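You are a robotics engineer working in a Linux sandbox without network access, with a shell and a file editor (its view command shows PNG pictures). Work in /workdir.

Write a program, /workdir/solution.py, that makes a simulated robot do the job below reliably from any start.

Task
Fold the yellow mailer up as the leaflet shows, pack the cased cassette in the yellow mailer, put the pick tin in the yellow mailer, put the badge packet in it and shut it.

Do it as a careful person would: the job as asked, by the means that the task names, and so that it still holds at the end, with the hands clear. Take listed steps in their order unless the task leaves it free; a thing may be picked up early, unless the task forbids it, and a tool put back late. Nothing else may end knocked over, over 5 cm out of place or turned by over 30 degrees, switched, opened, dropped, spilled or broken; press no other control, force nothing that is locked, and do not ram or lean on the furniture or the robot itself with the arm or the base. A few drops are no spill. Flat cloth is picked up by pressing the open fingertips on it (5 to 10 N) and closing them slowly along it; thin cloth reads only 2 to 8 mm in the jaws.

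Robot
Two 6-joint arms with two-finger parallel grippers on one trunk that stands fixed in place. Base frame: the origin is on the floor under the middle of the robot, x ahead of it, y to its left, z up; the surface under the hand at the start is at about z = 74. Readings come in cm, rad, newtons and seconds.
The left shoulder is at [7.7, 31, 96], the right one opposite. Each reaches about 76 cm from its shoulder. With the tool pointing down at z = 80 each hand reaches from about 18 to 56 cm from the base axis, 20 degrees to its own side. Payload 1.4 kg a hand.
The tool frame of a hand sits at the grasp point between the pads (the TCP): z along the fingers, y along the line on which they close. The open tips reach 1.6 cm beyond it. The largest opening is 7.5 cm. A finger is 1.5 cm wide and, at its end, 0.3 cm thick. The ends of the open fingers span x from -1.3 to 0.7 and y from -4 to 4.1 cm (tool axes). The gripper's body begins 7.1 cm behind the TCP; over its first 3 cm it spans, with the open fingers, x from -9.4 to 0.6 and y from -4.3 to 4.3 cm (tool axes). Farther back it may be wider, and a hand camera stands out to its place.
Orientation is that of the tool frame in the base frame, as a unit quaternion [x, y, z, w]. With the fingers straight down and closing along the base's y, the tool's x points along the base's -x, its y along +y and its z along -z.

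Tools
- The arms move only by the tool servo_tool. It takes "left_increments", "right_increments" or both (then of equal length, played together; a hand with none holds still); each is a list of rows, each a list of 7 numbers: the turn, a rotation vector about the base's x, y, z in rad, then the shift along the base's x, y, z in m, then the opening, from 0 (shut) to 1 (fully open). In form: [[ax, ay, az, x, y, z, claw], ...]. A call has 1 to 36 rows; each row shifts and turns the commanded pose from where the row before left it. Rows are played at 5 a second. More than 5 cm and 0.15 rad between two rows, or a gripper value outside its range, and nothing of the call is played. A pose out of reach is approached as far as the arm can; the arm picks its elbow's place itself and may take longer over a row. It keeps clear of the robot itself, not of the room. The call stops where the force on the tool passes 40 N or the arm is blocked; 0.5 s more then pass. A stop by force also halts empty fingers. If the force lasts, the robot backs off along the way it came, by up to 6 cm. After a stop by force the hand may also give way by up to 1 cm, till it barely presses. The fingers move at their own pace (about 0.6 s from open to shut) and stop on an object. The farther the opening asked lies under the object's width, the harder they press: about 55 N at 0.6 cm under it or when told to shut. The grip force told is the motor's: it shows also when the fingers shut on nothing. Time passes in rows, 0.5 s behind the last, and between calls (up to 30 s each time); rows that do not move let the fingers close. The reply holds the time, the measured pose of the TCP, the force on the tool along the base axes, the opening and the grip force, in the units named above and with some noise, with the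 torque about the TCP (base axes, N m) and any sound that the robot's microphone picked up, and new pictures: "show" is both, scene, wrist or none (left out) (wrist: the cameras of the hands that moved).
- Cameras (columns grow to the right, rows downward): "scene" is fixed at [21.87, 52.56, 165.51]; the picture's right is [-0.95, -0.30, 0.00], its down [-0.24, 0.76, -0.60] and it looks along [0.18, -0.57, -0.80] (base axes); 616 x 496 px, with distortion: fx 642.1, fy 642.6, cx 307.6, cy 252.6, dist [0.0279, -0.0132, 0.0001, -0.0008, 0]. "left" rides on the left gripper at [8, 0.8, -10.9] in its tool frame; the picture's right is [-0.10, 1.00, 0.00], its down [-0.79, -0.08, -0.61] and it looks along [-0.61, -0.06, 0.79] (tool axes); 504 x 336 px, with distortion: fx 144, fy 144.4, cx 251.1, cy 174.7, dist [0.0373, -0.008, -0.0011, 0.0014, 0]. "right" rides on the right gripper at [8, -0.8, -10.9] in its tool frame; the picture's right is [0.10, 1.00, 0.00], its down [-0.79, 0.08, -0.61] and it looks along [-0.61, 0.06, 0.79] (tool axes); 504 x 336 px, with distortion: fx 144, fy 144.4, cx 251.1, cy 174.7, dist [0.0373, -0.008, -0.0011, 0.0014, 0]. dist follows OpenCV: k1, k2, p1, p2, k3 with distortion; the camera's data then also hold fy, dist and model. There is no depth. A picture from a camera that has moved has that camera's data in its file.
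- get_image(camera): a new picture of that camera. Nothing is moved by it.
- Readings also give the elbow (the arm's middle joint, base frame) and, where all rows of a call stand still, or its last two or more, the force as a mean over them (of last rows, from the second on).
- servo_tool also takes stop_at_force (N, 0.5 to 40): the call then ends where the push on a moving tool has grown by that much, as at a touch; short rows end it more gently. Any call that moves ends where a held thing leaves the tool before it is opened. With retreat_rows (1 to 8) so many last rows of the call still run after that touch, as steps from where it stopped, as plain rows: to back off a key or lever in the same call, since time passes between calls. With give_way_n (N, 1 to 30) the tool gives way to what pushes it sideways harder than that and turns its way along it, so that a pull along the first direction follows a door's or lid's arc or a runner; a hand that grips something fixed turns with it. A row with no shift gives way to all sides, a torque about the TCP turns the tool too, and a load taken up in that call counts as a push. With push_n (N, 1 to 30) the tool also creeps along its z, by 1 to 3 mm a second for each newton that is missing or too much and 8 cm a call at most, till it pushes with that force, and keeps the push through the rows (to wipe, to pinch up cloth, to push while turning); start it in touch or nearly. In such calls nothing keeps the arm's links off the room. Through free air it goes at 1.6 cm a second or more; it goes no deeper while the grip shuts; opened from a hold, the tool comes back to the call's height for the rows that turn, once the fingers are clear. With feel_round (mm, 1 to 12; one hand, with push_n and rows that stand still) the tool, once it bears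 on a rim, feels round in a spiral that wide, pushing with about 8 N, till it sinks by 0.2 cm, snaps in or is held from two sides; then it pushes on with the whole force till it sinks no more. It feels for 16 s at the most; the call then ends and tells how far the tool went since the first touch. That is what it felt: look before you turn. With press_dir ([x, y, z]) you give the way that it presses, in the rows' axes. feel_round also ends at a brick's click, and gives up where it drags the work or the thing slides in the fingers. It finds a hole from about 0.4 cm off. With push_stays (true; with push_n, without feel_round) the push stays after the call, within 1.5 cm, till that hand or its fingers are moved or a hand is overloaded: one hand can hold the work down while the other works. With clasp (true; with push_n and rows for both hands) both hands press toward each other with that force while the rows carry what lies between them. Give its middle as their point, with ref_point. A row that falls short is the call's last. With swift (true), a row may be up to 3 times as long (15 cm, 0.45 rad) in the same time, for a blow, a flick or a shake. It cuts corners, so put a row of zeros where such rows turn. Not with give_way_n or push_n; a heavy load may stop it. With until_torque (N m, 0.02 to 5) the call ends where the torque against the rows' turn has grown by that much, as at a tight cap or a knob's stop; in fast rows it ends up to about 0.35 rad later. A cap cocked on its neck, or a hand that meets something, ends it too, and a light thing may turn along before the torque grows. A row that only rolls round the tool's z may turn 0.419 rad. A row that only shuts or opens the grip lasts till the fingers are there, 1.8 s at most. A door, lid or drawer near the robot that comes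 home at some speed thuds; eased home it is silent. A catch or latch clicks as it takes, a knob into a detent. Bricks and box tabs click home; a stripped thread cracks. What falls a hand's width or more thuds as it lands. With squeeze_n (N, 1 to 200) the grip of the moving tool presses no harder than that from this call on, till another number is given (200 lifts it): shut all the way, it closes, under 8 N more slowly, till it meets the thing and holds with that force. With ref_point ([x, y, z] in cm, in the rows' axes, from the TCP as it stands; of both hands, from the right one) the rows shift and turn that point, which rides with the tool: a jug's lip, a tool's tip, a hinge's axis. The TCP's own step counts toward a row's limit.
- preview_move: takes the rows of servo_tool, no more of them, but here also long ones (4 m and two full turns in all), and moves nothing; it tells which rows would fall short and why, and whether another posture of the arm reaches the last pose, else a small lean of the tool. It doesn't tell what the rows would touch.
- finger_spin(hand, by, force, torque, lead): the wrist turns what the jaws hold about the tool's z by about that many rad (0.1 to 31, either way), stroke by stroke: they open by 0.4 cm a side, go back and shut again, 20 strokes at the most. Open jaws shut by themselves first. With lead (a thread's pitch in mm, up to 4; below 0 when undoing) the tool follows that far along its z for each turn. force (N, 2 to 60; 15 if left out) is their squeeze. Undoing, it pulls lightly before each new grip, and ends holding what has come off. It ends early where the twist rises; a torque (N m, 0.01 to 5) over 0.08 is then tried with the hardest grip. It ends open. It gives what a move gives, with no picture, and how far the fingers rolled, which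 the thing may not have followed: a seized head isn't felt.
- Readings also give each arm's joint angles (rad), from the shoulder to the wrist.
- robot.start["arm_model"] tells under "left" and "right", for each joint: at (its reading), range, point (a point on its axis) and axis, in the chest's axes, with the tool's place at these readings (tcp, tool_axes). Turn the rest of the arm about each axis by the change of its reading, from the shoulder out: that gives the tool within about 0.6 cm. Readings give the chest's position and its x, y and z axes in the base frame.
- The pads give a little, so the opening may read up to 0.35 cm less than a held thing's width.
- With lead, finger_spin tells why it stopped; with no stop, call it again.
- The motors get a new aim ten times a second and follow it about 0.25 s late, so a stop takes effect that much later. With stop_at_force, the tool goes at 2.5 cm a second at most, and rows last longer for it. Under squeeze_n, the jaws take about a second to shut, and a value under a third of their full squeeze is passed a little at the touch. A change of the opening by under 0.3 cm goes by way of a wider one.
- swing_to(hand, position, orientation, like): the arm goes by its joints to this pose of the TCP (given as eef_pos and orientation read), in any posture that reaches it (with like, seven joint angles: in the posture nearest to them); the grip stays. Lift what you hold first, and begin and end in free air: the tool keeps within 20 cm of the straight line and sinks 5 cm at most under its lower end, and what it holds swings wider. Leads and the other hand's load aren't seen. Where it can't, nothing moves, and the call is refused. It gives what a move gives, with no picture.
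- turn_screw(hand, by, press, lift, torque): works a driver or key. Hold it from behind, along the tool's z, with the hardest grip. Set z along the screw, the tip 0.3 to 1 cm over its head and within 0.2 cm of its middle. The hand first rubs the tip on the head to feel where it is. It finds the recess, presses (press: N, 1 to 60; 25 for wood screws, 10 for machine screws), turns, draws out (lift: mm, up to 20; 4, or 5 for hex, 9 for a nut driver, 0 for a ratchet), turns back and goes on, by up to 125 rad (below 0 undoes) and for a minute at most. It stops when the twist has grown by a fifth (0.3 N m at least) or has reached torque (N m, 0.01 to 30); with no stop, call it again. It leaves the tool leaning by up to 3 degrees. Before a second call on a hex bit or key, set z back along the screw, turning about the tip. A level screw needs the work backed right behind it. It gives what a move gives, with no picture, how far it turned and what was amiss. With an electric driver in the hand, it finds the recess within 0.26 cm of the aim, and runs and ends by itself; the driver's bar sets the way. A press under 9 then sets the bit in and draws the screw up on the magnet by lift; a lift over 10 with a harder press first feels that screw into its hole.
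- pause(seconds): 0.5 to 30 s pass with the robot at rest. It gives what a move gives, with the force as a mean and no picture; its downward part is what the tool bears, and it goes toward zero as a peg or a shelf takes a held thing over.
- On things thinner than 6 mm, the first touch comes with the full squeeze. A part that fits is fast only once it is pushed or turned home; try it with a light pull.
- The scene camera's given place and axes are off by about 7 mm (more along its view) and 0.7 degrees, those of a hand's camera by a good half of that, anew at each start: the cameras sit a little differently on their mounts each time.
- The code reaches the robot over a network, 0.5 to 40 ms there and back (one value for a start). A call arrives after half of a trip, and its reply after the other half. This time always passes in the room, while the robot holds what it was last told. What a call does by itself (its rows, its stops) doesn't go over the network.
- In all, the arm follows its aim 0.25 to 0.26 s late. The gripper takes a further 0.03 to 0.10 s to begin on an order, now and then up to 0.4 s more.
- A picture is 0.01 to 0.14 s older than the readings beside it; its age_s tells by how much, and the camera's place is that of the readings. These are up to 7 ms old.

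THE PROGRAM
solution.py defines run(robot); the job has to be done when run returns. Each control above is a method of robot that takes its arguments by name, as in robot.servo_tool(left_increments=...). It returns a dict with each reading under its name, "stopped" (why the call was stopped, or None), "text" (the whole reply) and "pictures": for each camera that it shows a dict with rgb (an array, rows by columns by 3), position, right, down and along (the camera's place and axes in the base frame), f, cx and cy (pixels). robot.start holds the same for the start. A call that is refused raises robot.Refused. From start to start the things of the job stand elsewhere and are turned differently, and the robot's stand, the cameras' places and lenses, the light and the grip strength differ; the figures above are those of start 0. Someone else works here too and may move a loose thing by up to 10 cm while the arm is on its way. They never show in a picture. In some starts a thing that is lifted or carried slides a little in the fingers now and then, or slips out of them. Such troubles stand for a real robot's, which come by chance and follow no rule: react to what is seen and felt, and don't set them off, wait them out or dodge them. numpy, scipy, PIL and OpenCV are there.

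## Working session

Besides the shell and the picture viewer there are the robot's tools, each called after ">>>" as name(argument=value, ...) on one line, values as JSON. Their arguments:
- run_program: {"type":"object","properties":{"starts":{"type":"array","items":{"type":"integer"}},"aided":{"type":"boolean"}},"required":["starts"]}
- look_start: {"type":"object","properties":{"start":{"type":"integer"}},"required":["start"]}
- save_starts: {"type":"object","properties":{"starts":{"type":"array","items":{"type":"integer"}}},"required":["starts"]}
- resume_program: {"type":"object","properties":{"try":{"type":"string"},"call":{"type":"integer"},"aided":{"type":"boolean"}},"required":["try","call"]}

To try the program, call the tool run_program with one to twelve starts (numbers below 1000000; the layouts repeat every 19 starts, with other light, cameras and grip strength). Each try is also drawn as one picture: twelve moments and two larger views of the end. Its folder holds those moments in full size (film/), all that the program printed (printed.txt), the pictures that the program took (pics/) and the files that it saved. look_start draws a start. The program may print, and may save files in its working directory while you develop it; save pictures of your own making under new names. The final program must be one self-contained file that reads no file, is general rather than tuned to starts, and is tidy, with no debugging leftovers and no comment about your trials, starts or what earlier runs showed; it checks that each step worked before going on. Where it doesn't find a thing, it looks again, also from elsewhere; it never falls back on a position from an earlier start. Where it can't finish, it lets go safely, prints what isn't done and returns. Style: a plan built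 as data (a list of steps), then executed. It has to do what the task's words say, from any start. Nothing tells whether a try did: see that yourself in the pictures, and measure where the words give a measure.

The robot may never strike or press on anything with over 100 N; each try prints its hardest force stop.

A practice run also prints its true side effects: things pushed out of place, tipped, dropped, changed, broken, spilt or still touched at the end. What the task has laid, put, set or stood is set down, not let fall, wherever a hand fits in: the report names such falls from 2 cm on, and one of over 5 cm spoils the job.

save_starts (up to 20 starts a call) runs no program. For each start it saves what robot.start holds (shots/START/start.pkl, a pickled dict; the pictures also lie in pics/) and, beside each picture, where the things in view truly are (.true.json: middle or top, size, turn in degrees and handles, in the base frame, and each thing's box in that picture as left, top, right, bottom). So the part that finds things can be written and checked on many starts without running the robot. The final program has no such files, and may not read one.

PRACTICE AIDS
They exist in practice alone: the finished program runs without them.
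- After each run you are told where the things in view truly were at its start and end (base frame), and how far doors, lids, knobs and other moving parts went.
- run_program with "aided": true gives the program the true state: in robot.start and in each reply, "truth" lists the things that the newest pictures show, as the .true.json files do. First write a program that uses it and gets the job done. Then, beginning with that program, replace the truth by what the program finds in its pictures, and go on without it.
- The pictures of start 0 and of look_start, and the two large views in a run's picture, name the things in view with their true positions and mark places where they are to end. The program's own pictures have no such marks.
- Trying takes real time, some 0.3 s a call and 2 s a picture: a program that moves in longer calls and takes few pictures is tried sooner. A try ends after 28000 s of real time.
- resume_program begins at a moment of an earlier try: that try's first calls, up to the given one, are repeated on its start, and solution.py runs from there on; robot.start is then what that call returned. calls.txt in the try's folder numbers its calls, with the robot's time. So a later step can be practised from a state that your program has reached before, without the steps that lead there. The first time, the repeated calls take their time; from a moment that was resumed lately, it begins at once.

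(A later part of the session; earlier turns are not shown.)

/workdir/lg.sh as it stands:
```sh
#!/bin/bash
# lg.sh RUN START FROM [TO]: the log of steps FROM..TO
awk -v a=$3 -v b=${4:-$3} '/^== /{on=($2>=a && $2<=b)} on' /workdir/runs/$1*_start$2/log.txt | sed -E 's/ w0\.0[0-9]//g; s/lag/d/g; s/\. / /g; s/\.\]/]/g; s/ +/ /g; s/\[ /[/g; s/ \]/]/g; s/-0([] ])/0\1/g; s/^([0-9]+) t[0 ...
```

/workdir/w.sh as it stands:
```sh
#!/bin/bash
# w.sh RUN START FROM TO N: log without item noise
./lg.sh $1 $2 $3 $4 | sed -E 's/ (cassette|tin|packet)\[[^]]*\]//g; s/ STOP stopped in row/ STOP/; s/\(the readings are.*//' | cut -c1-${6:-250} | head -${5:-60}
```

```bash
cd /workdir && ./w.sh 077 92 22 23 120 260
```

```text
== 22 fold the lid's wings in call 469 t 615
 LOOK48 pics..177 ok 0.78/839 0.4s M[40.7 -1.4 73.6 -91.2] err[-0.3 -0.2 0.8] 
473 1904 R[16.1 6.9 17.9] d[0.1 -0.1 -0.1] F[-1 -3 -1] w5.01 L[-16.1 6.8 18] d[-0.1 0 -0.2] F[1 -2 -1] w4.98
 LOOK49 pics..180 ok 0.86/705 0.3s M[40.5 -1.4 73.8 -91] err[-0.5 -0.2 1] 
477 1906 R[12.7 7.7 14.4] d[-0.1 -0.2 0] F[0 -8 -1] w5.01 L[-12.6 7.6 14.6] d[0 0 -0.2] F[-1 -7 0] w4.98
478 1907 R[12.4 7.2 14.5] d[0.2 -0.3 0] F[0 -2 0] w0.21 L[-12.5 7.1 14.5] d[-0.1 -0.1 -0.1] F[0 -1 0] w0.21 | llw=8 rlw=8
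479 1910 R[8.1 3.6 15.1] d[-0.2 -0.5 -0.2] F[8 -2 0] w0.31 L[-8.2 3.4 15.1] d[0.3 -0.3 -0.2] F[-8 -1 0] w0.26 | llw=88 rlw=89
 LOOK50 pics..183 ok 0.73/761 1.1s M[40.4 -1.4 73.9 -90.7] err[-0.6 -0.3 0.3] lid=-4(-3) rlw=89(89) llw=89(88)
483 1914 R[8 3.1 15.1] d[-0.6 -0.8 -0.6] F[0 0 0] w0.22 L[-8.1 3.1 15.2] d[0.8 -0.7 -0.7] F[-1 -1 0] w0.20 | tuck=42 !left hand out of reach, row 1 (row 1: the arm would meet the other arm; short by 0.6 cm an !right hand out of reach, row 1 (row 1: the arm wou
484 259>2133 R[8 3.1 15.1] d[0 0 0] F[0 0 0] w0.22
485 259>2133 L[-8.1 3.1 15.2] d[0 0 0] F[0 0 0] w0.19
# Trouble (fold the lid's wings in): the arms stopped in row 1 (left hand): the arm was blocked (arm near the other arm); the commanded pose is now the measured one.
486 2035>2024 R[8.1 3.1 15.1] d[0 0 0] F[-1 0 0] w3.03 | rlw=78
487 2035>2024 L[-8.3 3 15.1] d[0.1 0 0] F[-1 0 0] w3.01 | llw=78
488 2027>1038 R[22.8 -6.2 16.8] d[0 -0.1 0.1] F[-1 1 0] w3.97 L[-19.1 -6.8 16.8] d[-0.1 0 0.3] F[0 -1 0] w3.94 | llw=51 rlw=50
489 259>2133 R[22.8 -6.2 16.8] d[0.1 -0.1 0.1] F[-1 1 0] w3.97
490 259>2133 L[-19.2 -6.8 16.9] d[0 0 0.3] F[1 0 -1] w3.94
 LOOK51 pics..186 ok 0.78/924 2.7s M[40.2 -1.1 73.7 -90.2] err[-0.4 -0.1 0.8] lid=-1(-3) tuck=42(40) rlw=51(50) llw=52(51)
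# Not yet done: fold the lid's wings in.
 LOOK52 pics..189 ok 0.77/922 0.5s M[40.2 -1.1 73.7 -90.2] err[-0.4 -0.1 0.8] 
497 1904 R[13.4 1.6 18.5] d[-0.1 0 0] F[1 -1 0] w4.98 L[-13.4 1.5 18.6] d[0.1 0.1 -0.1] F[0 -1 0] w4.99
 LOOK53 pics..192 ok 0.76/733 0.5s M[40.1 -1.1 73.8 -90.3] err[-0.5 -0.1 0.7] 
501 1906 R[11 3.9 14.7] d[-0.1 0.2 0.1] F[1 -1 -1] w4.98 L[-11.2 3.8 14.8] d[0.2 0.2 0] F[-2 -4 1] w4.99
502 1907 R[11 4.1 14.8] d[0 0 0] F[1 -1 0] w0.22 L[-11 4 14.9] d[0.1 0.1 -0.1] F[0 0 1] w0.20
503 1910 R[8 3.1 15] d[-0.1 0.1 0] F[2 -3 -1] w0.22 L[-8 3 15] d[0.1 0.1 -0.1] F[-3 -1 0] w0.20 | llw=92 rlw=91 tuck=37
 LOOK54 pics..195 ok 0.74/759 1.3s M[40.1 -1 73.9 -90.8] err[-0.5 -0.2 0.2] lid=-2(-1) rlw=91(91) llw=93(92)
507 1918 R[7.8 -0.7 11.3] d[0.1 -0.2 -0.2] F[0 2 3] w0.22 L[-7.9 -0.7 11.3] d[0 -0.3 -0.4] F[-1 -1 0] w0.20 | lid=35 M[40.8 -0.6 74.2 -92 0]
508 1920>1884 R[8.1 -4.1 11.8] d[-0.1 -0.1 0] F[-1 0 -2] w2.50 | rlw=86
509 1920>1885 R[15.1 -4.2 13.4] d[0 -0.2 0] F[-5 1 -2] w2.50
510 1886>1038 R[23.2 -6 16.9] d[0 0.1 -0.1] F[0 -3 -3] w3.99
511 1921 R[2.5 -0.7 22.6] d[-0.1 0.1 -0.3] F[7 -8 -5]
512 1922 R[2.5 -1.6 19.2] d[-0.1 -0.3 -0.8] F[-5 7 5]
513 1923>1884 L[-8.3 -4.1 11.9] d[0.2 -0.4 -0.2] F[0 2 -6] w2.51 | llw=86 tuck=44
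514 1923>1885 L[-15.3 -4.4 13.4] d[0.3 -0.2 -0.2] F[4 2 -3] w2.51 | lid=32 tuck=48
515 1886>1038 L[-19 -6.3 17.4] d[0.2 -0.3 -0.3] F[0 -1 -1] w4.01
516 1924 R[2.5 -6.3 11.3] d[0 -0.1 -0.7] F[0 0 3] | lid=61 tuck=74
517 1925 R[2.6 -6.4 19.2] d[-0.1 0 0.4] F[0 -1 -3] | lid=45 tuck=46
518 1926>1038 R[23.2 -6.1 17] d[0 0.1 -0.1] F[-2 2 1] w3.98 L[-19 -6.3 17.4] d[0.2 -0.3 -0.3] F[-2 -1 0] w4.01
 LOOK55 pics..198 ok 0.80/780 1.8s M[40.6 -0.9 73.6 -90.6] err[-0.4 -0.2 0.4] lid=43(45) tuck=44(46) rlw=90(88) llw=81(88)
== 23 shut the lid call 521 t 673
 LOOK56 pics..201 ok 0.80/779 0.4s M[40.6 -0.9 73.6 -90.6] err[-0.4 -0.2 0.4] llw=81(88)
525 1953 L[3 11.3 5.5] d[0 -0.2 -0.4] F[-4 -8 1] w5.48
526 1954 L[2.8 10 5.4] d[0.2 -0.8 -0.4] F[1 4 0] w5.48 M[40.2 -0.6 74.1 -89 0]
527 1955>1948 R[-0.5 -2.3 22.4] d[-0.2 -0.2 -0.2] F[6 -6 -5] w7.50
 LOOK57 pics..204 ok 0.71/297 0.4s M[39.5 -0.9 73.9 -89.2] err[-0.6 -0.3 -0.2] llw=81(88)
531 1957>1948 R[-0.5 -2.2 17.4] d[-0.1 -0.3 -0.5] F[0 -1 3] w7.49 | tuck=55
532 1959>1948 R[-0.5 -2.7 15.3] d[-0.1 -0.2 -0.3] F[2 0 2] w7.50 | lid=49 tuck=66
533 1959>1948 R[-0.4 -2.5 13.9] d[-0.2 0.2 -0.6] F[0 0 3] w7.50 | tuck=75
534 1959>1948 R[-0.4 -1.6 12.3] d[-0.2 0.9 -0.3] F[4 -6 1] w7.50 | lid=54 tuck=91
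535 1959>1948 R[-0.5 -1.1 11.8] d[-0.2 1.1 -0.1] F[3 -4 1] w7.50 | tuck=99
536 1961>1948 R[-0.6 -1.1 11.5] d[0 0.5 -0.1] F[0 0 2] w5.37 | tuck=113
537 1961>1948 R[-0.5 -1.2 11] d[-0.1 0 -0.5] F[-5 3 2] w5.43 g6 | lid=59
538 1961>1948 R[-0.6 -1.7 10.2] d[0 -0.4 -0.6] F[-5 3 2] w5.51 g2 | lid=64
539 1964>1948 R[-0.8 -2.5 10.3] d[0.1 -0.7 -1.1] F[3 -3 3] w6.02 g1 | tuck=98
540 1964>1948 R[-0.9 -3.1 10.4] d[0.2 -1.5 -1.5] F[5 -5 3] w7.51 | lid=67 tuck=73
541 1964>1948 R[-1.1 -3.9 8.8] d[0.4 -1.6 -1.6] F[1 0 5] w7.51 | lid=84 tuck=58
542 1964>1948 R[-1.2 -4 8] d[0.5 -1.7 -2.7] F[1 1 11] w7.50 | lid=90 tuck=34
543 1967 R[-0.2 -5.7 15.1] d[-0.4 -0.2 0.3] F[0 0 -2] w7.51 | lid=66 tuck=51 M[39.6 -0.8 74.1 -90 0]
544 1968 L[-14.3 11.5 6.9] d[0.2 -0.3 0.1] F[0 8 -1] w5.47
545 1969>1038 R[23.3 -6.2 16.8] d[0 -0.1 -0.2] F[-2 1 1] w4.02 L[-18.8 -5.4 17.3] d[0.2 -0.4 -0.1] F[0 0 0] w3.95
 LOOK58 pics..207 ok 0.75/537 1.5s M[39.2 -1.1 73.8 -89.9] err[-0.4 -0.3 0.1] lid=61(66) tuck=59(51) llw=80(89)
# Not yet done: shut the lid.
 LOOK59 pics..210 ok 0.75/534 0.3s M[39.2 -1.1 73.8 -89.9] err[-0.4 -0.3 0.1] tuck=57(51) llw=80(89)
552 1953 L[2.8 11.6 5.5] d[0.2 -0.5 -0.5] F[-2 -6 2] w5.43
553 1954 L[2.7 10.2 5.4] d[0.3 -1 -0.4] F[2 4 -1] w5.43 M[39 -0.8 74.1 -89 0]
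554 1955>1948 R[-0.1 -2.2 22.3] d[-0.5 -0.2 -0.1] F[5 -6 -4] w7.24
 LOOK60 pics..213 ok 0.71/318 0.3s M[38.6 -1.1 74 -89] err[-0.4 -0.3 0] llw=80(89)
558 1957>1948 R[-0.2 -2.5 17.3] d[-0.4 -0.1 -0.3] F[-1 1 1] w7.24
559 1959>1948 R[-0.3 -2.7 15.1] d[-0.4 0 0] F[-2 1 0] w7.24
560 1959>1948 R[-0.5 -2.2 14] d[-0.2 0.1 -0.4] F[0 0 0] w7.24
561 1959>1948 R[-0.4 -1.4 12.6] d[-0.3 0.7 -0.3] F[5 -5 0] w7.25 | tuck=78
562 1959>1948 R[-0.4 -1.1 12.1] d[-0.2 1 -0.2] F[1 -4 2] w7.30 g1 | tuck=88
563 1961>1948 R[-0.4 -2.1 11.2] d[-0.3 1.3 0.1] F[-1 0 5] w5.64 g1 | lid=71 tuck=83
564 1961>1948 R[-0.3 -2.5 10.5] d[-0.3 1.8 0.2] F[-3 -1 5] w5.26 g1 | lid=76 tuck=76 M[39.5 -0.9 74.1 -88 0]
565 1961>1948 R[-0.7 -2.2 10.2] d[0.1 1.6 -0.3] F[-3 -4 9] w5.26 g1 | tuck=72 M[40.1 -0.7 74.1 -91 0]
566 1964>1948 R[-0.4 -3.2 9.7] d[-0.2 0 -0.3] F[1 -1 0] w5.97 | tuck=65
567 1964>1948 R[-0.6 -3.8 10.1] d[-0.1 -0.3 -0.4] F[4 -3 -1] w7.49
568 1964>1948 R[-0.6 -4.1 9.2] d[-0.1 -0.4 -0.9] F[1 -3 2] w7.49 | lid=84 tuck=59
569 1964>1948 R[-0.7 -4.3 8.3] d[0.1 -0.4 -2.1] F[1 -2 8] w7.48 | lid=90 tuck=36
570 1967 R[-0.2 -4.6 16] d[-0.4 -0.1 0.2] F[3 -4 -2] w7.48 | lid=73 tuck=50
571 1968 L[-14.4 11.3 6.5] d[0.4 -0.1 0.5] F[1 -1 -3] w5.45
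572 1969>1038 R[23.1 -4.9 16.6] d[-0.1 -0.2 -0.1] F[-1 0 1] w4.02 L[-19.1 -3.9 17.5] d[0.2 -0.5 -0.2] F[0 1 0] w3.95
 LOOK61 pics..216 ok 0.79/562 1.2s M[39.4 -0.9 73.8 -90.1] err[-0.4 -0.3 -0.1] lid=70(72) tuck=57(51) llw=80(89)
# Not yet done: shut the lid.
 LOOK62 pics..219 ok 0.78/565 0.5s M[39.4 -0.9 73.7 -90] err[-0.4 -0.3 0] llw=79(89)
579 1953 L[2.6 11.6 5.4] d[0.4 -0.5 -0.4] F[-3 -8 1] w5.48
580 1954 L[2.6 10.2 5.4] d[0.4 -1 -0.4] F[1 5 -1] w5.43
581 1955>1948 R[-0.3 -2.3 22.5] d[-0.4 -0.1 -0.3] F[5 -3 -3] w7.23
 LOOK63 pics..222 ok 0.72/323 0.3s M[38.7 -0.9 74 -88.9] err[-0.5 -0.2 0.1] llw=79(89)
585 1957>1948 R[-0.3 -2.6 17.1] d[-0.4 0.1 -0.3] F[-2 2 1] w7.23 M[39.2 -0.7 74.1 -89 0]
586 1959>1948 R[-0.4 -2.7 15] d[-0.2 0.1 0] F[0 1 2] w7.23
587 1959>1948 R[-0.5 -2.1 14.1] d[-0.1 0.2 -0.5] F[-1 0 1] w7.23
588 1959>1948 R[-0.4 -1.1 12.8] d[-0.3 0.5 -0.6] F[3 -4 1] w7.24 | tuck=59
589 1959>1948 R[-0.3 -1.3 11.9] d[-0.3 1 -0.2] F[1 -3 2] w7.27 | lid=76 tuck=63
590 1961>1948 R[-0.4 -2.1 10.9] d[-0.2 1.2 0.4] F[-4 3 2] w5.57 g2 | lid=80 tuck=68
591 1961>1948 R[-0.3 -2.3 10.5] d[-0.3 1.5 0.3] F[-1 -4 4] w5.30 g1 | tuck=63
592 1961>1948 R[-0.3 -2.5 10.2] d[-0.3 1.6 -0.1] F[-2 -4 7] w5.30 g1 | lid=87 tuck=52
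593 1964>1948 R[-0.4 -3.1 9.9] d[-0.2 -0.1 -0.4] F[0 -1 1] w6.00 | lid=83
594 1964>1948 R[-0.4 -4.3 9.8] d[-0.2 0.1 -0.2] F[3 -7 -1] w7.54 | lid=78
595 1964>1948 R[-0.6 -4.2 9.4] d[-0.1 -0.1 -0.9] F[3 -5 2] w7.53 | lid=82
596 1964>1948 R[-0.7 -4.2 8.3] d[0 -0.1 -2] F[1 -3 8] w7.47 | lid=90 tuck=38
597 1967 R[-0.4 -4.5 16.1] d[-0.2 0.1 0.2] F[0 0 -1] w7.54 | lid=69 tuck=50
598 1968 L[-14.4 11.5 6.7] d[0.4 -0.3 0.3] F[0 -2 -2] w5.48
599 1969>1038 R[23.2 -5.4 16.6] d[0.1 0.1 -0.1] F[-1 1 0] w4.01 L[-18.9 -4 17.5] d[0.3 -0.6 -0.2] F[-1 -5 -2] w3.96
 LOOK64 pics..225 ok 0.75/517 1.2s M[39 -1 73.9 -88.6] err[-0.4 -0.3 0.4] lid=66(69) tuck=56(50) llw=79(89)
# Not yet done: shut the lid.
 LOOK65 pics..228 ok 0.75/518 0.4s M[39 -1 73.8 -88.5] err[-0.4 -0.3 0.5] llw=79(89)
606 1953 L[2.8 11.6 5.3] d[0.2 -0.4 -0.3] F[-3 -8 2] w5.44
607 1954 L[2.7 10.3 5.3] d[0.3 -1.1 -0.3] F[1 5 -1] w5.44
608 1955>1948 R[-0.4 -2.3 22.5] d[-0.3 -0.1 -0.3] F[3 -4 -3] w7.26
 LOOK66 pics..231 ok 0.72/317 0.4s M[38.4 -1 74 -87.3] err[-0.5 -0.3 0.7] llw=79(89)
612 1957>1948 R[-0.4 -2.4 17.4] d[-0.3 -0.1 -0.5] F[-2 2 3] w7.26
613 1959>1948 R[-0.3 -2.8 15] d[-0.3 0.1 -0.1] F[-2 1 0] w7.26
614 1959>1948 R[-0.5 -2.1 13.8] d[-0.1 0.1 -0.4] F[4 -5 0] w7.26
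615 1959>1948 R[-0.4 -1.4 12.6] d[-0.3 0.7 -0.4] F[3 -4 2] w7.27 | tuck=70
616 1959>1948 R[-0.4 -1.1 12] d[-0.3 1 -0.2] F[2 -5 1] w7.26 | tuck=83
617 1961>1948 R[-0.5 -2.1 11.3] d[-0.2 1.3 0] F[-4 3 3] w5.58 g1
618 1961>1948 R[-0.4 -2.5 10.7] d[-0.2 1.7 -0.1] F[1 -4 5] w5.32 g2 | lid=74 tuck=79
619 1961>1948 R[-0.6 -2.6 9.7] d[-0.1 1.9 0] F[0 -4 5] w5.23 g1 | fw=91 lid=80
620 1964>1948 R[-0.5 -3.3 9.8] d[-0.1 0.1 -0.3] F[1 0 0] w6.00 | tuck=64
```

```bash
cd /workdir && cat dev/a_kin.py dev/e_items.py
```

```text
import re
from collections import namedtuple
from contextlib import suppress
from itertools import islice, product

import cv2
import numpy as np
from scipy.spatial.transform import Rotation

# Lengths are in cm. Angles are in degrees, except for joint angles and rotation vectors.
TABLE = 74.0
JAWS = 7.5
SIDES = {"right": 1, "left": -1}
OTHER = {"right": "left", "left": "right"}
X, Y, Z = np.eye(3)


# ---------------------------------------------------------------- geometry

def unit(v):
    v = np.asarray(v, float)
    return v / np.linalg.norm(v)


def spin(vector):
    return cv2.Rodrigues(np.asarray(vector, float))[0]


def spin_vector(matrix):
    return Rotation.from_matrix(matrix).as_rotvec()


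def turn(axis, degrees):
    return spin(np.asarray(axis, float) * np.radians(degrees))


def frame(position=(0, 0, 0), rotation=None):
    pose = np.eye(4)
    pose[:3, 3] = position
    if rotation is not None:
        pose[:3, :3] = rotation
    return pose


def about(point, axis, degrees):
    rotation = turn(axis, degrees)
    return frame(point - rotation @ point, rotation)


def nudge(six):
    return frame(six[:3], spin(six[3:]))


def invert(pose):
    return frame(-pose[:3, :3].T @ pose[:3, 3], pose[:3, :3].T)


def carry(pose, points):
    return np.asarray(points, float) @ pose[:3, :3].T + pose[:3, 3]


def blend(a, b, share):
    twist = spin_vector(b[:3, :3] @ a[:3, :3].T)
    return frame(a[:3, 3] + share * (b[:3, 3] - a[:3, 3]), spin(share * twist) @ a[:3, :3])


def gap(a, b):
    """Shift and rotation vector that lead from pose a to pose b."""
    return np.r_[b[:3, 3] - a[:3, 3], spin_vector(b[:3, :3] @ a[:3, :3].T)]


def lever(arm):
    """Maps a small shift and turn at one point to the shift and turn at another, this far from it."""
    matrix = np.eye(6)
    matrix[:3, 3:] = [[0, arm[2], -arm[1]], [-arm[2], 0, arm[0]], [arm[1], -arm[0], 0]]
    return matrix


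def wrap(degrees, period=360):
    return (degrees + period / 2) % period - period / 2


def heading(degrees):
    return np.array([np.cos(np.radians(degrees)), np.sin(np.radians(degrees)), 0.0])


def bearing(pose):
    """The heading of a pose's x axis."""
    return np.degrees(np.arctan2(pose[1, 0], pose[0, 0]))


def level(pose):
    """The pose set down flat on the table."""
    return frame((*pose[:2, 3], TABLE), turn(Z, bearing(pose)))


def attitude(yaw, lean=0.0, toward=0.0):
    """Tool axes: fingers down, the hand's back toward yaw, then the fingers leant toward a heading."""
    return turn(heading(toward - 90), lean) @ turn(Z, yaw) @ np.diag([-1.0, 1.0, -1.0])


# ---------------------------------------------------------------- arm model

class Kinematics:
    """An arm's chain, with small unknown errors at every link and at the camera's mount."""

    JOINTS = [0, 1, 3, 4, 5, 6]
    WRIST = np.array([-4.4, 0.0, -16.7])
    SPREAD = np.r_[[0.6] * 3, np.radians([0.65] * 3),                       # the arm's foot
                   [0.14] * 18,                                             # link lengths
                   np.radians([0.45, 0.45, 0.45, 2.0, 2.0, 2.0]),           # joint zeros
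                   [0.3] * 3, np.radians([0.35] * 3)]                       # camera mount

    def __init__(self, model, chest):
        self.zero = np.array(model["at"])[self.JOINTS]
        self.limits = np.array(model["range"])[self.JOINTS]
        self.points = np.array(model["point"])[self.JOINTS] + chest
        self.axes = np.array([unit(model["axis"][j]) for j in self.JOINTS])
        tool = Rotation.from_matrix(np.array(model["tool_axes"]).T).as_matrix()
        self.tool = frame(model["tcp"] + chest, tool)
        self.error = np.zeros(len(self.SPREAD))
        self.sense = np.sign(self.axes[0, 2])

    def links(self, q):
        """Nominal joint points, joint axes, link rotations and the tool's pose."""
        pose, points, axes, rotations = np.eye(4), [], [], []
        for point, axis, angle in zip(self.points, self.axes, np.degrees(q - self.zero)):
            pose = pose @ about(point, axis, angle)
            points.append(carry(pose, point))
            axes.append(pose[:3, :3] @ axis)
            rotations.append(pose[:3, :3])
        return np.array(points), np.array(axes), rotations, pose @ self.tool

    def nominal(self, q):
        return self.links(q)[3]

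    def sensitivity(self, q):
        """The nominal tool pose, and how each error parameter shifts and turns it."""
        points, axes, rotations, tool = self.links(q)
        tcp = tool[:3, 3]
        slope = np.zeros((6, len(self.SPREAD)))
        slope[:, :6] = lever(tcp - points[0])
        slope[:3, 6:24] = np.hstack(rotations)
        slope[:, 24:30] = np.r_[np.cross(axes, tcp - points).T, axes.T]
        return tool, slope

    def actual(self, pose):
        """Where the tool truly is when it reads this pose."""
        offset = self.sensitivity(self.solve(pose)[0])[1] @ self.error
        return frame(pose[:3, 3] + offset[:3], spin(offset[3:]) @ pose[:3, :3])

    def solve(self, pose):
        """Joint angles for a nominal pose, and the room left to the nearest joint limit (rad)."""
        wrist = carry(pose, self.WRIST) - self.points[0]
        azimuth = np.arctan2(wrist[1], wrist[0])
        local = spin(-azimuth * Z) @ pose[:3, :3]
        pitch = np.arctan2(-local[2, 2], local[0, 2])
        sway = np.arcsin(np.clip(local[1, 2], -1, 1))
        bent = spin(pitch * Y) @ spin(sway * Z) @ spin(np.pi / 2 * Y)
        twist = bent.T @ local
        roll = np.arctan2(twist[1, 0], twist[0, 0])
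        out = np.hypot(*wrist[:2]) - 2.0 - 7.3 * np.cos(pitch)
        up = wrist[2] + self.points[0, 2] - self.points[1, 2] + 7.3 * np.sin(pitch)
        upper, fore, crook = 26.4, 25.22, 0.2402
        cosine = (out ** 2 + up ** 2 - upper ** 2 - fore ** 2) / (2 * upper * fore)
        bend = np.arccos(np.clip(cosine, -1, 1))
        shoulder = np.arctan2(out, up) - np.arctan2(fore * np.sin(bend), upper + fore * np.cos(bend))
        elbow = bend + crook
        q = np.array([self.sense * azimuth, shoulder, elbow, pitch - shoulder - elbow + np.pi / 2,
                      np.pi / 2 - self.sense * sway, self.sense * roll])
        room = min((q - self.limits[:, 0]).min(), (self.limits[:, 1] - q).min(), 2 * (0.96 - cosine))
        return q, room

    def command_for(self, pose):
        """The pose to command so that the tool truly gets to this one."""
        command = pose
        for _ in range(2):
            offset = self.sensitivity(self.solve(command)[0])[1] @ self.error
            command = frame(pose[:3, 3] - offset[:3], spin(-offset[3:]) @ pose[:3, :3])
        return command



# ---------------------------------------------------------------- finding the things to pack

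class Item:
    """A box-shaped thing of one colour. Its frame is at its middle, with x along it and y across the grip."""

    def __init__(self, name, side, slot, sizes, hue, coloured):
        """The slot is the item's x in the box; it is coloured from its top down to the given depth."""
        self.name, self.side, self.slot, self.sizes, self.hue, self.coloured = name, side, slot, sizes, hue, coloured
        self.size, self.pose = np.array(sizes[0]), None
        self.lifted = self.packed = False

    def footprint(self, pose, along, across):
        """Points that cover the item at a pose, with these margins."""
        half = self.size[:2] / 2 + (along, across)
        return carry(pose, [(*(half * shares), 0) for shares in product(np.linspace(-1, 1, 7), repeat=2)])

    def covers(self, points, margin):
        return (abs(carry(invert(self.pose), points)[..., :2]) < self.size[:2] / 2 + margin).all(-1)

    def hides(self, points, eye):
        """Which points of the table the item hides from an eye."""
        return np.any([self.covers(points + (eye - points) * height / (eye[2] - TABLE), 0.6)
                       for height in np.arange(1.0, self.size[2] + 1)], axis=0)

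    def mask(self, view):
        hue, saturation, value = np.moveaxis(view.hsv, 2, 0)
        centre, width, vivid = self.hue
        vivid = np.where(view.layers[..., 2] < 400, 0.35, vivid)        # the robot's grey can be tinted
        mask = ((abs(wrap(hue - centre)) < width) & (saturation > vivid) & (value > 0.16)).astype(np.uint8)
        for contour in cv2.findContours(mask, cv2.RETR_EXTERNAL, cv2.CHAIN_APPROX_SIMPLE)[0]:
            cv2.drawContours(mask, [contour], 0, 1, cv2.FILLED)
        return cv2.morphologyEx(mask, cv2.MORPH_CLOSE, np.ones((3, 3), np.uint8)) > 0

    def area_in_box(self, view, box, reach):
        """How many square cm of the item's colour a picture shows in the box, from its front wall to this y."""
        rows, columns = np.nonzero(self.mask(view))
        if not len(rows):
            return 0.0
        eye, rays = carry(invert(box), view.eye), view.rays(np.c_[columns, rows])
        local = rays @ box[:3, :3]
        rim, floor = ((z - eye[2]) / np.minimum(local[:, 2:], -1e-3) for z in (7.4, 1.9))
        inside = (abs(eye + rim * local)[:, :2] < (8.4, 5.8)).all(1) & ((eye + floor * local)[:, 1] < reach)
        return np.sum(((floor[:, 0] / view.lens[0, 0]) ** 2 * (rays @ view.pose[:3, 2]) ** 3)[inside])

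    def evidence(self, view, mask, centre):
        """Rays through the unhidden pixels round a place, and which of these pixels have the item's colour."""
        distance = np.linalg.norm(centre - view.eye)
        corners = view.pixels(centre + 0.62 * self.size[0] * np.array(list(product((-1, 1), repeat=3))))
        corners = corners[corners[:, 0] > -5e3]
        if len(corners) < 4:
            return np.zeros((0, 3)), np.zeros(0, bool)
        low, high = (np.clip(edge, 0, mask.shape[::-1]).astype(int) for edge in (corners.min(0), corners.max(0)))
        stride = 1 + int(np.sqrt(np.prod(high - low) / 4000))
        rows, columns = np.mgrid[low[1]:high[1]:stride, low[0]:high[0]:stride].reshape(2, -1)
        shown = (view.layers[rows, columns, 2] > distance + 3) | mask[rows, columns]
        rows, columns = rows[shown], columns[shown]
        rays = view.rays(np.c_[columns, rows]) if len(rows) else np.zeros((0, 3))
        near = np.linalg.norm(np.cross(rays, centre - view.eye), axis=1) < 0.5 * self.size[0] + 3.5
        return rays[near], mask[rows, columns][near]

    def overlap(self, pose, samples):
        """Intersection over union of the item's silhouettes and its colour."""
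        high = self.size / 2
        low = np.r_[-high[:2], high[2] - min(self.coloured, self.size[2])]
        shared, total = 0, 0
        for eye, rays, coloured in samples:
            origin, local = carry(invert(pose), eye), rays @ pose[:3, :3] + 1e-9
            a, b = (low - origin) / local, (high - origin) / local
            enter = np.minimum(a, b)
            hit = enter.max(1) < np.maximum(a, b).min(1)
            counted = ~(hit & (enter.argmax(1) == 2) & (self.size[2] > self.size[1]))
            shared += np.sum(hit & coloured & counted)
            total += np.sum((hit | coloured) & counted)
        return shared / (total + 40)

    def fit(self, views, pose, turns=(0,)):
        """Shifts and turns a pose till the silhouettes match; returns the match and the pose."""
        samples = [(view.eye, *self.evidence(view, self.mask(view), pose[:3, 3])) for view in views]
        moves = [sign * move for move in np.diag([1, 1, 0, 0, 0, 0.2])[[0, 1, 5]] for sign in (1, -1)]
        results = []
        for angle in turns:
            best = pose @ frame(rotation=turn(Z, angle))
            match, step = self.overlap(best, samples), 1.0
            while step > 0.06:
                trials = [best @ nudge(step * move) for move in moves]
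                matches = [self.overlap(trial, samples) for trial in trials]
                if max(matches) > match:
                    match, best = max(matches), trials[np.argmax(matches)]
                else:
                    step /= 2
            results.append((match, best))
        return max(results, key=lambda result: result[0])

    def search(self, views):
        """Looks over the item's side of the table for it, resting any way it can; returns the best match."""
        best = (0.0, None, self.size)
        for size in self.sizes:
            self.size, places = np.array(size), []
            for view in views:
                _, _, stats, centres = cv2.connectedComponentsWithStats(self.mask(view).astype(np.uint8))
                for area, ray in zip(stats[1:, 4], view.rays(centres)[1:]):
                    distance = (TABLE + size[2] / 2 - view.eye[2]) / min(ray[2], -1e-3)
                    place = view.eye + distance * ray
                    extent = area * (distance / view.lens[0, 0]) ** 2 * (ray @ view.pose[:3, 2]) ** 3
                    if area > 25 and 3 < extent < 130 and 12 < place[0] < 85 and -60 < SIDES[self.side] * place[1] < 15:
                        places.append((extent, place))
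            tried = []
            for _, place in sorted(places, key=lambda entry: -entry[0]):
                if len(tried) < 4 and all(np.linalg.norm(place - other) > 3 for other in tried):
                    tried.append(place)
                    found = (*self.fit(views, frame(place), (0, 45, 90, 135)), self.size)
                    best = max(best, found, key=lambda entry: entry[0])
        match, self.pose, self.size = best
        return match


def things_to_pack():
    return [Item("cased cassette", "right", 0, [(10.9, 1.7, 6.9), (10.9, 6.9, 1.7)], (200, 22, 0.19), 7),
            Item("pick tin", "left", 3.2, [(7.1, 4.7, 1.6)], (-6, 16, 0.27), 0.6),
            Item("badge packet", "left", -3.1, [(7.0, 5.0, 1.6)], (145, 53, 0.13), 7)]


# ---------------------------------------------------------------- free room on the table

class Room:
    """A map, in cells of half a cm, of where the table is free of everything but the things of the job."""

    CELL, CORNER, SHAPE = 0.5, np.array([10.0, -60.0]), (160, 240)

    def __init__(self, views, mailer, items):
        ground = np.dstack([*np.mgrid[:self.SHAPE[0], :self.SHAPE[1]] * self.CELL + self.CORNER[:, None, None],
                            np.full(self.SHAPE, TABLE)])
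        busy, seen = 0, 0
        for view in views:
            pixels, distance = view.pixels(ground), np.linalg.norm(ground - view.eye, axis=2)
            layers, hsv = view.sample(pixels), view.sample(pixels, view.hsv)
            hidden = np.any([item.hides(ground, view.eye) for item in items], axis=0) | (layers[..., 2] < distance)
            shown = cv2.erode((~hidden).astype(np.uint8), np.ones((5, 5), np.uint8))
            contrast = cv2.morphologyEx(layers[..., 1], cv2.MORPH_GRADIENT, np.ones((3, 3), np.uint8))
            weight = shown * (view.lens[0, 0] / distance) ** 2 * (view.eye[2] - TABLE) / distance
            busy, seen = busy + weight * ((contrast > 0.13) | (hsv[..., 1] > 0.3)), seen + weight
        plain = (seen > 0) & (busy < 0.5 * seen)
        blank = mailer.covers(carry(invert(mailer.pose), ground))
        ours = blank | np.any([item.covers(ground, 1.0) for item in items], axis=0)
        ours = cv2.dilate(ours.astype(np.uint8), np.ones((7, 7), np.uint8)) > 0
        free = cv2.morphologyEx((plain | ours).astype(np.uint8), cv2.MORPH_OPEN, np.ones((5, 5), np.uint8))
        labels = cv2.connectedComponents(free, connectivity=4)[1]
        free = labels == np.bincount(labels[blank]).argmax()
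        first = free.argmax(0)[free.any(0)]
        self.near = self.CORNER[0] + self.CELL * np.median(first)
        self.free = free & (ground[..., 0] >= self.near)
        # The table's right edge shows poorly, so only what the things stand on now is trusted.
        self.right = min(item.footprint(item.pose, 0.3, 0.3)[:, 1].min() for item in items)

    def is_free(self, points):
        cells = np.round((points[..., :2] - self.CORNER) / self.CELL).astype(int)
        cells = np.clip(cells, 0, np.array(self.SHAPE) - 1)
        return self.free[cells[..., 0], cells[..., 1]]

    def far(self, y):
        """How far ahead the table is free over the width of the lid."""
        xs = np.arange(45, 89, self.CELL)
        free = self.is_free(np.dstack(np.meshgrid(xs, y + np.arange(-9, 10))))
        return xs[np.argmax(np.r_[free.mean(0)[:-1] < 0.7, True])]
```

```bash
cd /workdir && ./w.sh 077 87 23 23 26 200; ./w.sh 077 76 23 23 26 200; ./w.sh 076 66 21 21 26 200
```

```text
== 23 shut the lid call 582 t 771
 LOOK59 pics..216 ok 0.85/799 0.4s M[41.5 -0.6 73.7 -92.5] err[0.7 0.2 -0.5] 
586 1953 L[3 11 5.3] d[0.1 0.2 -0.3] F[-3 -6 1] w5.48
587 1954 L[3 10.1 5.7] d[0.1 -0.9 -0.6] F[1 6 1] w5.45 M[40 -0.8 74.1 -90 0]
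588 1955>1948 R[-0.6 -2.1 22.3] d[-0.1 -0.3 -0.1] F[-4 3 3] w7.51
 LOOK60 pics..219 ok 0.83/477 0.4s M[40.6 -0.7 73.9 -90.9] err[0.6 0.1 -0.9] 
592 1957>1948 R[-0.6 -2.3 17] d[-0.1 -0.4 -0.1] F[-1 2 2] w7.50 | tuck=53
593 1959>1948 R[-0.7 -2.8 15.5] d[0 -0.1 -0.2] F[-3 3 2] w7.51 | lid=54 tuck=60
594 1959>1948 R[-0.5 -2.5 14] d[-0.1 0.3 -0.5] F[3 -6 2] w7.51 | tuck=70
595 1959>1948 R[-0.6 -1.7 12.2] d[-0.1 1 -0.1] F[4 -8 1] w7.51 | lid=59 tuck=88
596 1959>1948 R[-0.7 -1.1 11.8] d[0 1.3 0.1] F[2 -5 1] w7.51 | tuck=96
597 1961>1948 R[-0.7 -1.2 11.4] d[0 0.9 0.1] F[-1 0 3] w5.57 | tuck=107
598 1961>1948 R[-0.7 -1.3 10.9] d[0 0.3 -0.1] F[-3 0 1] w5.33 g2 | lid=62 tuck=113
599 1961>1948 R[-0.7 -1.5 10.2] d[0.1 -0.2 -0.2] F[3 -3 2] w4.95 g2 | lid=68 tuck=117
600 1964>1948 R[-0.9 -2.4 10.6] d[0.2 -0.8 -1] F[2 -2 2] w6.03 g1 | tuck=97
601 1964>1948 R[-1.5 -2.9 10.8] d[0.8 -1.8 -1.6] F[6 -4 4] w7.52
602 1964>1948 R[-1.4 -3.8 8.5] d[0.8 -1.9 -1.3] F[1 1 6] w7.52 | lid=89 tuck=88
603 1964>1948 R[-1.5 -3.8 7.6] d[0.8 -2.3 -2.1] F[-1 1 12] w7.52 | lid=97 tuck=81
604 1967 R[-0.5 -6 14.9] d[-0.2 -0.2 0.4] F[0 0 -2] w7.52
605 1968 L[-13.8 10.9 6.4] d[-0.1 0.3 0.6] F[-1 7 -2] w5.46
606 1969>1038 R[23.3 -6.1 16.8] d[0.2 -0.2 0.1] F[0 1 0] w4.01 L[-18.6 -7 17] d[0 0 0.1] F[-2 -2 -2] w4.06
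 LOOK61 pics..222 ok 0.97/797 1.6s M[40.3 -0.9 73.7 -90.3] err[0.7 0.2 -0.3] lid=96(97) tuck=80(82)
# ALL DONE t 806.4
== 23 shut the lid call 740 t 946
 LOOK73 pics..279 ok 0.87/887 0.4s M[42 -1.9 73.7 -92.4] err[0.3 -0.5 -0.4] 
744 1953 L[3.1 11.2 5.5] d[-0.1 0 -0.5] F[-5 -12 1] w5.49
745 1954 L[2.9 9.9 5.5] d[0.1 -0.7 -0.4] F[2 7 0] w5.51 M[40.8 -1.4 74.1 -89 0]
746 1955>1948 R[-0.4 -2.3 22.3] d[-0.3 -0.1 -0.1] F[6 -6 -4] w7.45
 LOOK74 pics..282 ok 0.73/479 0.4s M[40.8 -1.9 73.7 -90] err[0 -0.5 -1] 
750 1957>1948 R[-0.6 -2.1 17] d[0 -0.4 -0.1] F[-1 2 4] w7.45 | tuck=60
751 1959>1948 R[-0.6 -2.6 15.4] d[-0.1 -0.3 -0.1] F[0 1 2] w7.45 | lid=49 tuck=67
752 1959>1948 R[-0.5 -2.5 14] d[-0.1 0.2 -0.4] F[1 0 3] w7.49 | tuck=75
753 1959>1948 R[-0.5 -1.6 12.3] d[-0.2 0.8 -0.1] F[2 -2 3] w7.50 | lid=54 tuck=91
754 1959>1948 R[-0.5 -1 11.8] d[-0.2 1 0.1] F[4 -8 1] w7.50 | tuck=99
755 1961>1948 R[-0.6 -1.1 11.5] d[-0.1 0.5 0.1] F[-1 1 1] w5.55 | tuck=109
756 1961>1948 R[-0.7 -1.3 10.9] d[0.1 0.1 -0.1] F[-2 2 1] w5.33 g1 | lid=59 tuck=114
757 1961>1948 R[-0.8 -1.4 10.4] d[0.1 -0.6 -0.4] F[0 2 2] w5.55 g2
758 1964>1948 R[-1 -2.2 10.5] d[0.3 -0.9 -1] F[0 2 3] w6.32 g2 | lid=62 tuck=100
759 1964>1948 R[-1.1 -3.2 10.3] d[0.4 -1.5 -1.2] F[3 -4 2] w7.50 | lid=68 tuck=73
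760 1964>1948 R[-1.1 -3.9 8.7] d[0.5 -1.6 -1.3] F[1 1 4] w7.50 | lid=84 tuck=59
761 1964>1948 R[-1.2 -4 8] d[0.5 -1.8 -2.4] F[2 -1 10] w7.49 | lid=90 tuck=34
762 1967 R[-0.3 -5.7 15] d[-0.3 -0.2 0.5] F[-4 6 0] w7.50 | lid=64 tuck=51 M[40 -1.7 74.1 -89 0]
763 1968 L[-14.2 11 6.6] d[0.2 0.2 0.4] F[1 -7 0] w5.50
764 1969>1038 R[22.1 -6.6 16.8] d[0.1 -0.4 0.3] F[-2 2 -1] w4.01 L[-20.2 -6.9 17.2] d[0.4 0 0.1] F[0 0 -1] w3.99
 LOOK75 pics..285 ok 0.85/705 1.5s M[40.2 -2.1 74 -89.9] err[0.2 -0.4 -0.9] lid=64(64) tuck=53(51)
# Not yet done: shut the lid.
 LOOK76 pics..288 ok 0.85/705 0.4s M[40.2 -2.1 74 -89.9] err[0.2 -0.4 -0.9] 
771 1953 L[2.8 11 5.4] d[0.2 0.2 -0.4] F[-4 -9 2] w5.51
772 1954 L[2.8 10 5.5] d[0.2 -0.8 -0.5] F[1 5 0] w5.48 M[39.3 -1.7 74.1 -88 0]
== 21 shut the lid call 456 t 622
457 1847 L[3.1 11.5 5.2] d[-0.1 -0.3 -0.2] F[-3 -8 1] w5.47
458 1848 L[3 9.8 5.1] d[0 -0.6 -0.1] F[1 10 -1] w5.47 M[41.2 -1.3 74.1 -89 0]
459 1849>1843 R[-0.4 -2.4 22.4] d[-0.2 0 -0.2] F[3 -2 -3] w7.25
 LOOK42 pics..159 ok 0.73/245 0.5s M[40.7 -1.1 74 -88.8] err[-0.4 0.2 0.2] 
463 1851>1843 R[-0.5 -2.1 17.2] d[-0.2 -0.3 -0.3] F[3 -3 0] w7.24 | tuck=51
464 1853>1843 R[-0.6 -2.9 15.4] d[-0.1 0 -0.2] F[-2 3 3] w7.25 | lid=53 tuck=59
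465 1853>1843 R[-0.4 -2.5 14.1] d[-0.2 0.5 -0.7] F[1 -1 3] w7.26 | tuck=71
466 1853>1843 R[-0.4 -1.8 12.2] d[-0.2 1.3 -0.1] F[1 -5 2] w7.27 g2 | lid=58 tuck=88
467 1853>1843 R[-0.4 -1.2 11.7] d[-0.2 1.6 0.1] F[2 -5 1] w7.27 g1 | tuck=98
468 1855>1843 R[-0.4 -1.2 11.2] d[-0.2 1 0.3] F[-1 1 2] w5.58 | tuck=110
469 1855>1843 R[-0.5 -1.5 10.7] d[-0.1 0.8 0.2] F[-1 1 3] w5.28 | lid=62
470 1855>1843 R[-0.6 -1.6 10] d[-0.1 0.3 0] F[0 -1 2] w5.18 | lid=66 tuck=115
471 1858>1843 R[-0.9 -2.6 10.5] d[0.2 -0.5 -0.9] F[1 -1 1] w5.98 | tuck=95
472 1858>1843 R[-1.2 -3.1 10.7] d[0.5 -1.4 -1.5] F[4 -4 1] w7.49
473 1858>1843 R[-1.3 -3.5 8.9] d[0.6 -1.9 -1.6] F[-3 5 4] w7.49 | lid=84 tuck=91
474 1858>1843 R[-1.5 -3.9 7.4] d[0.7 -2.1 -2.1] F[0 3 7] w7.49 | lid=97 tuck=82
475 1861 R[-0.4 -5.8 15.1] d[-0.2 -0.2 0.2] F[0 -1 -2] w7.49
476 1862 L[-14 10.8 6.3] d[0 0.4 0.7] F[-1 3 -2] w5.47
477 1863>1018 R[22.8 -7.3 17.1] d[0.1 -0.2 -0.4] F[0 2 1] w3.99 L[-19.1 -6.6 16.9] d[0 -0.1 0.1] F[-1 0 -1] w3.99
 LOOK43 pics..162 ok 0.98/735 0.7s M[40.7 -1.1 73.7 -88.3] err[-0.3 0.3 -0.3] lid=97(97) tuck=80(82)
# ALL DONE t 655.4
```

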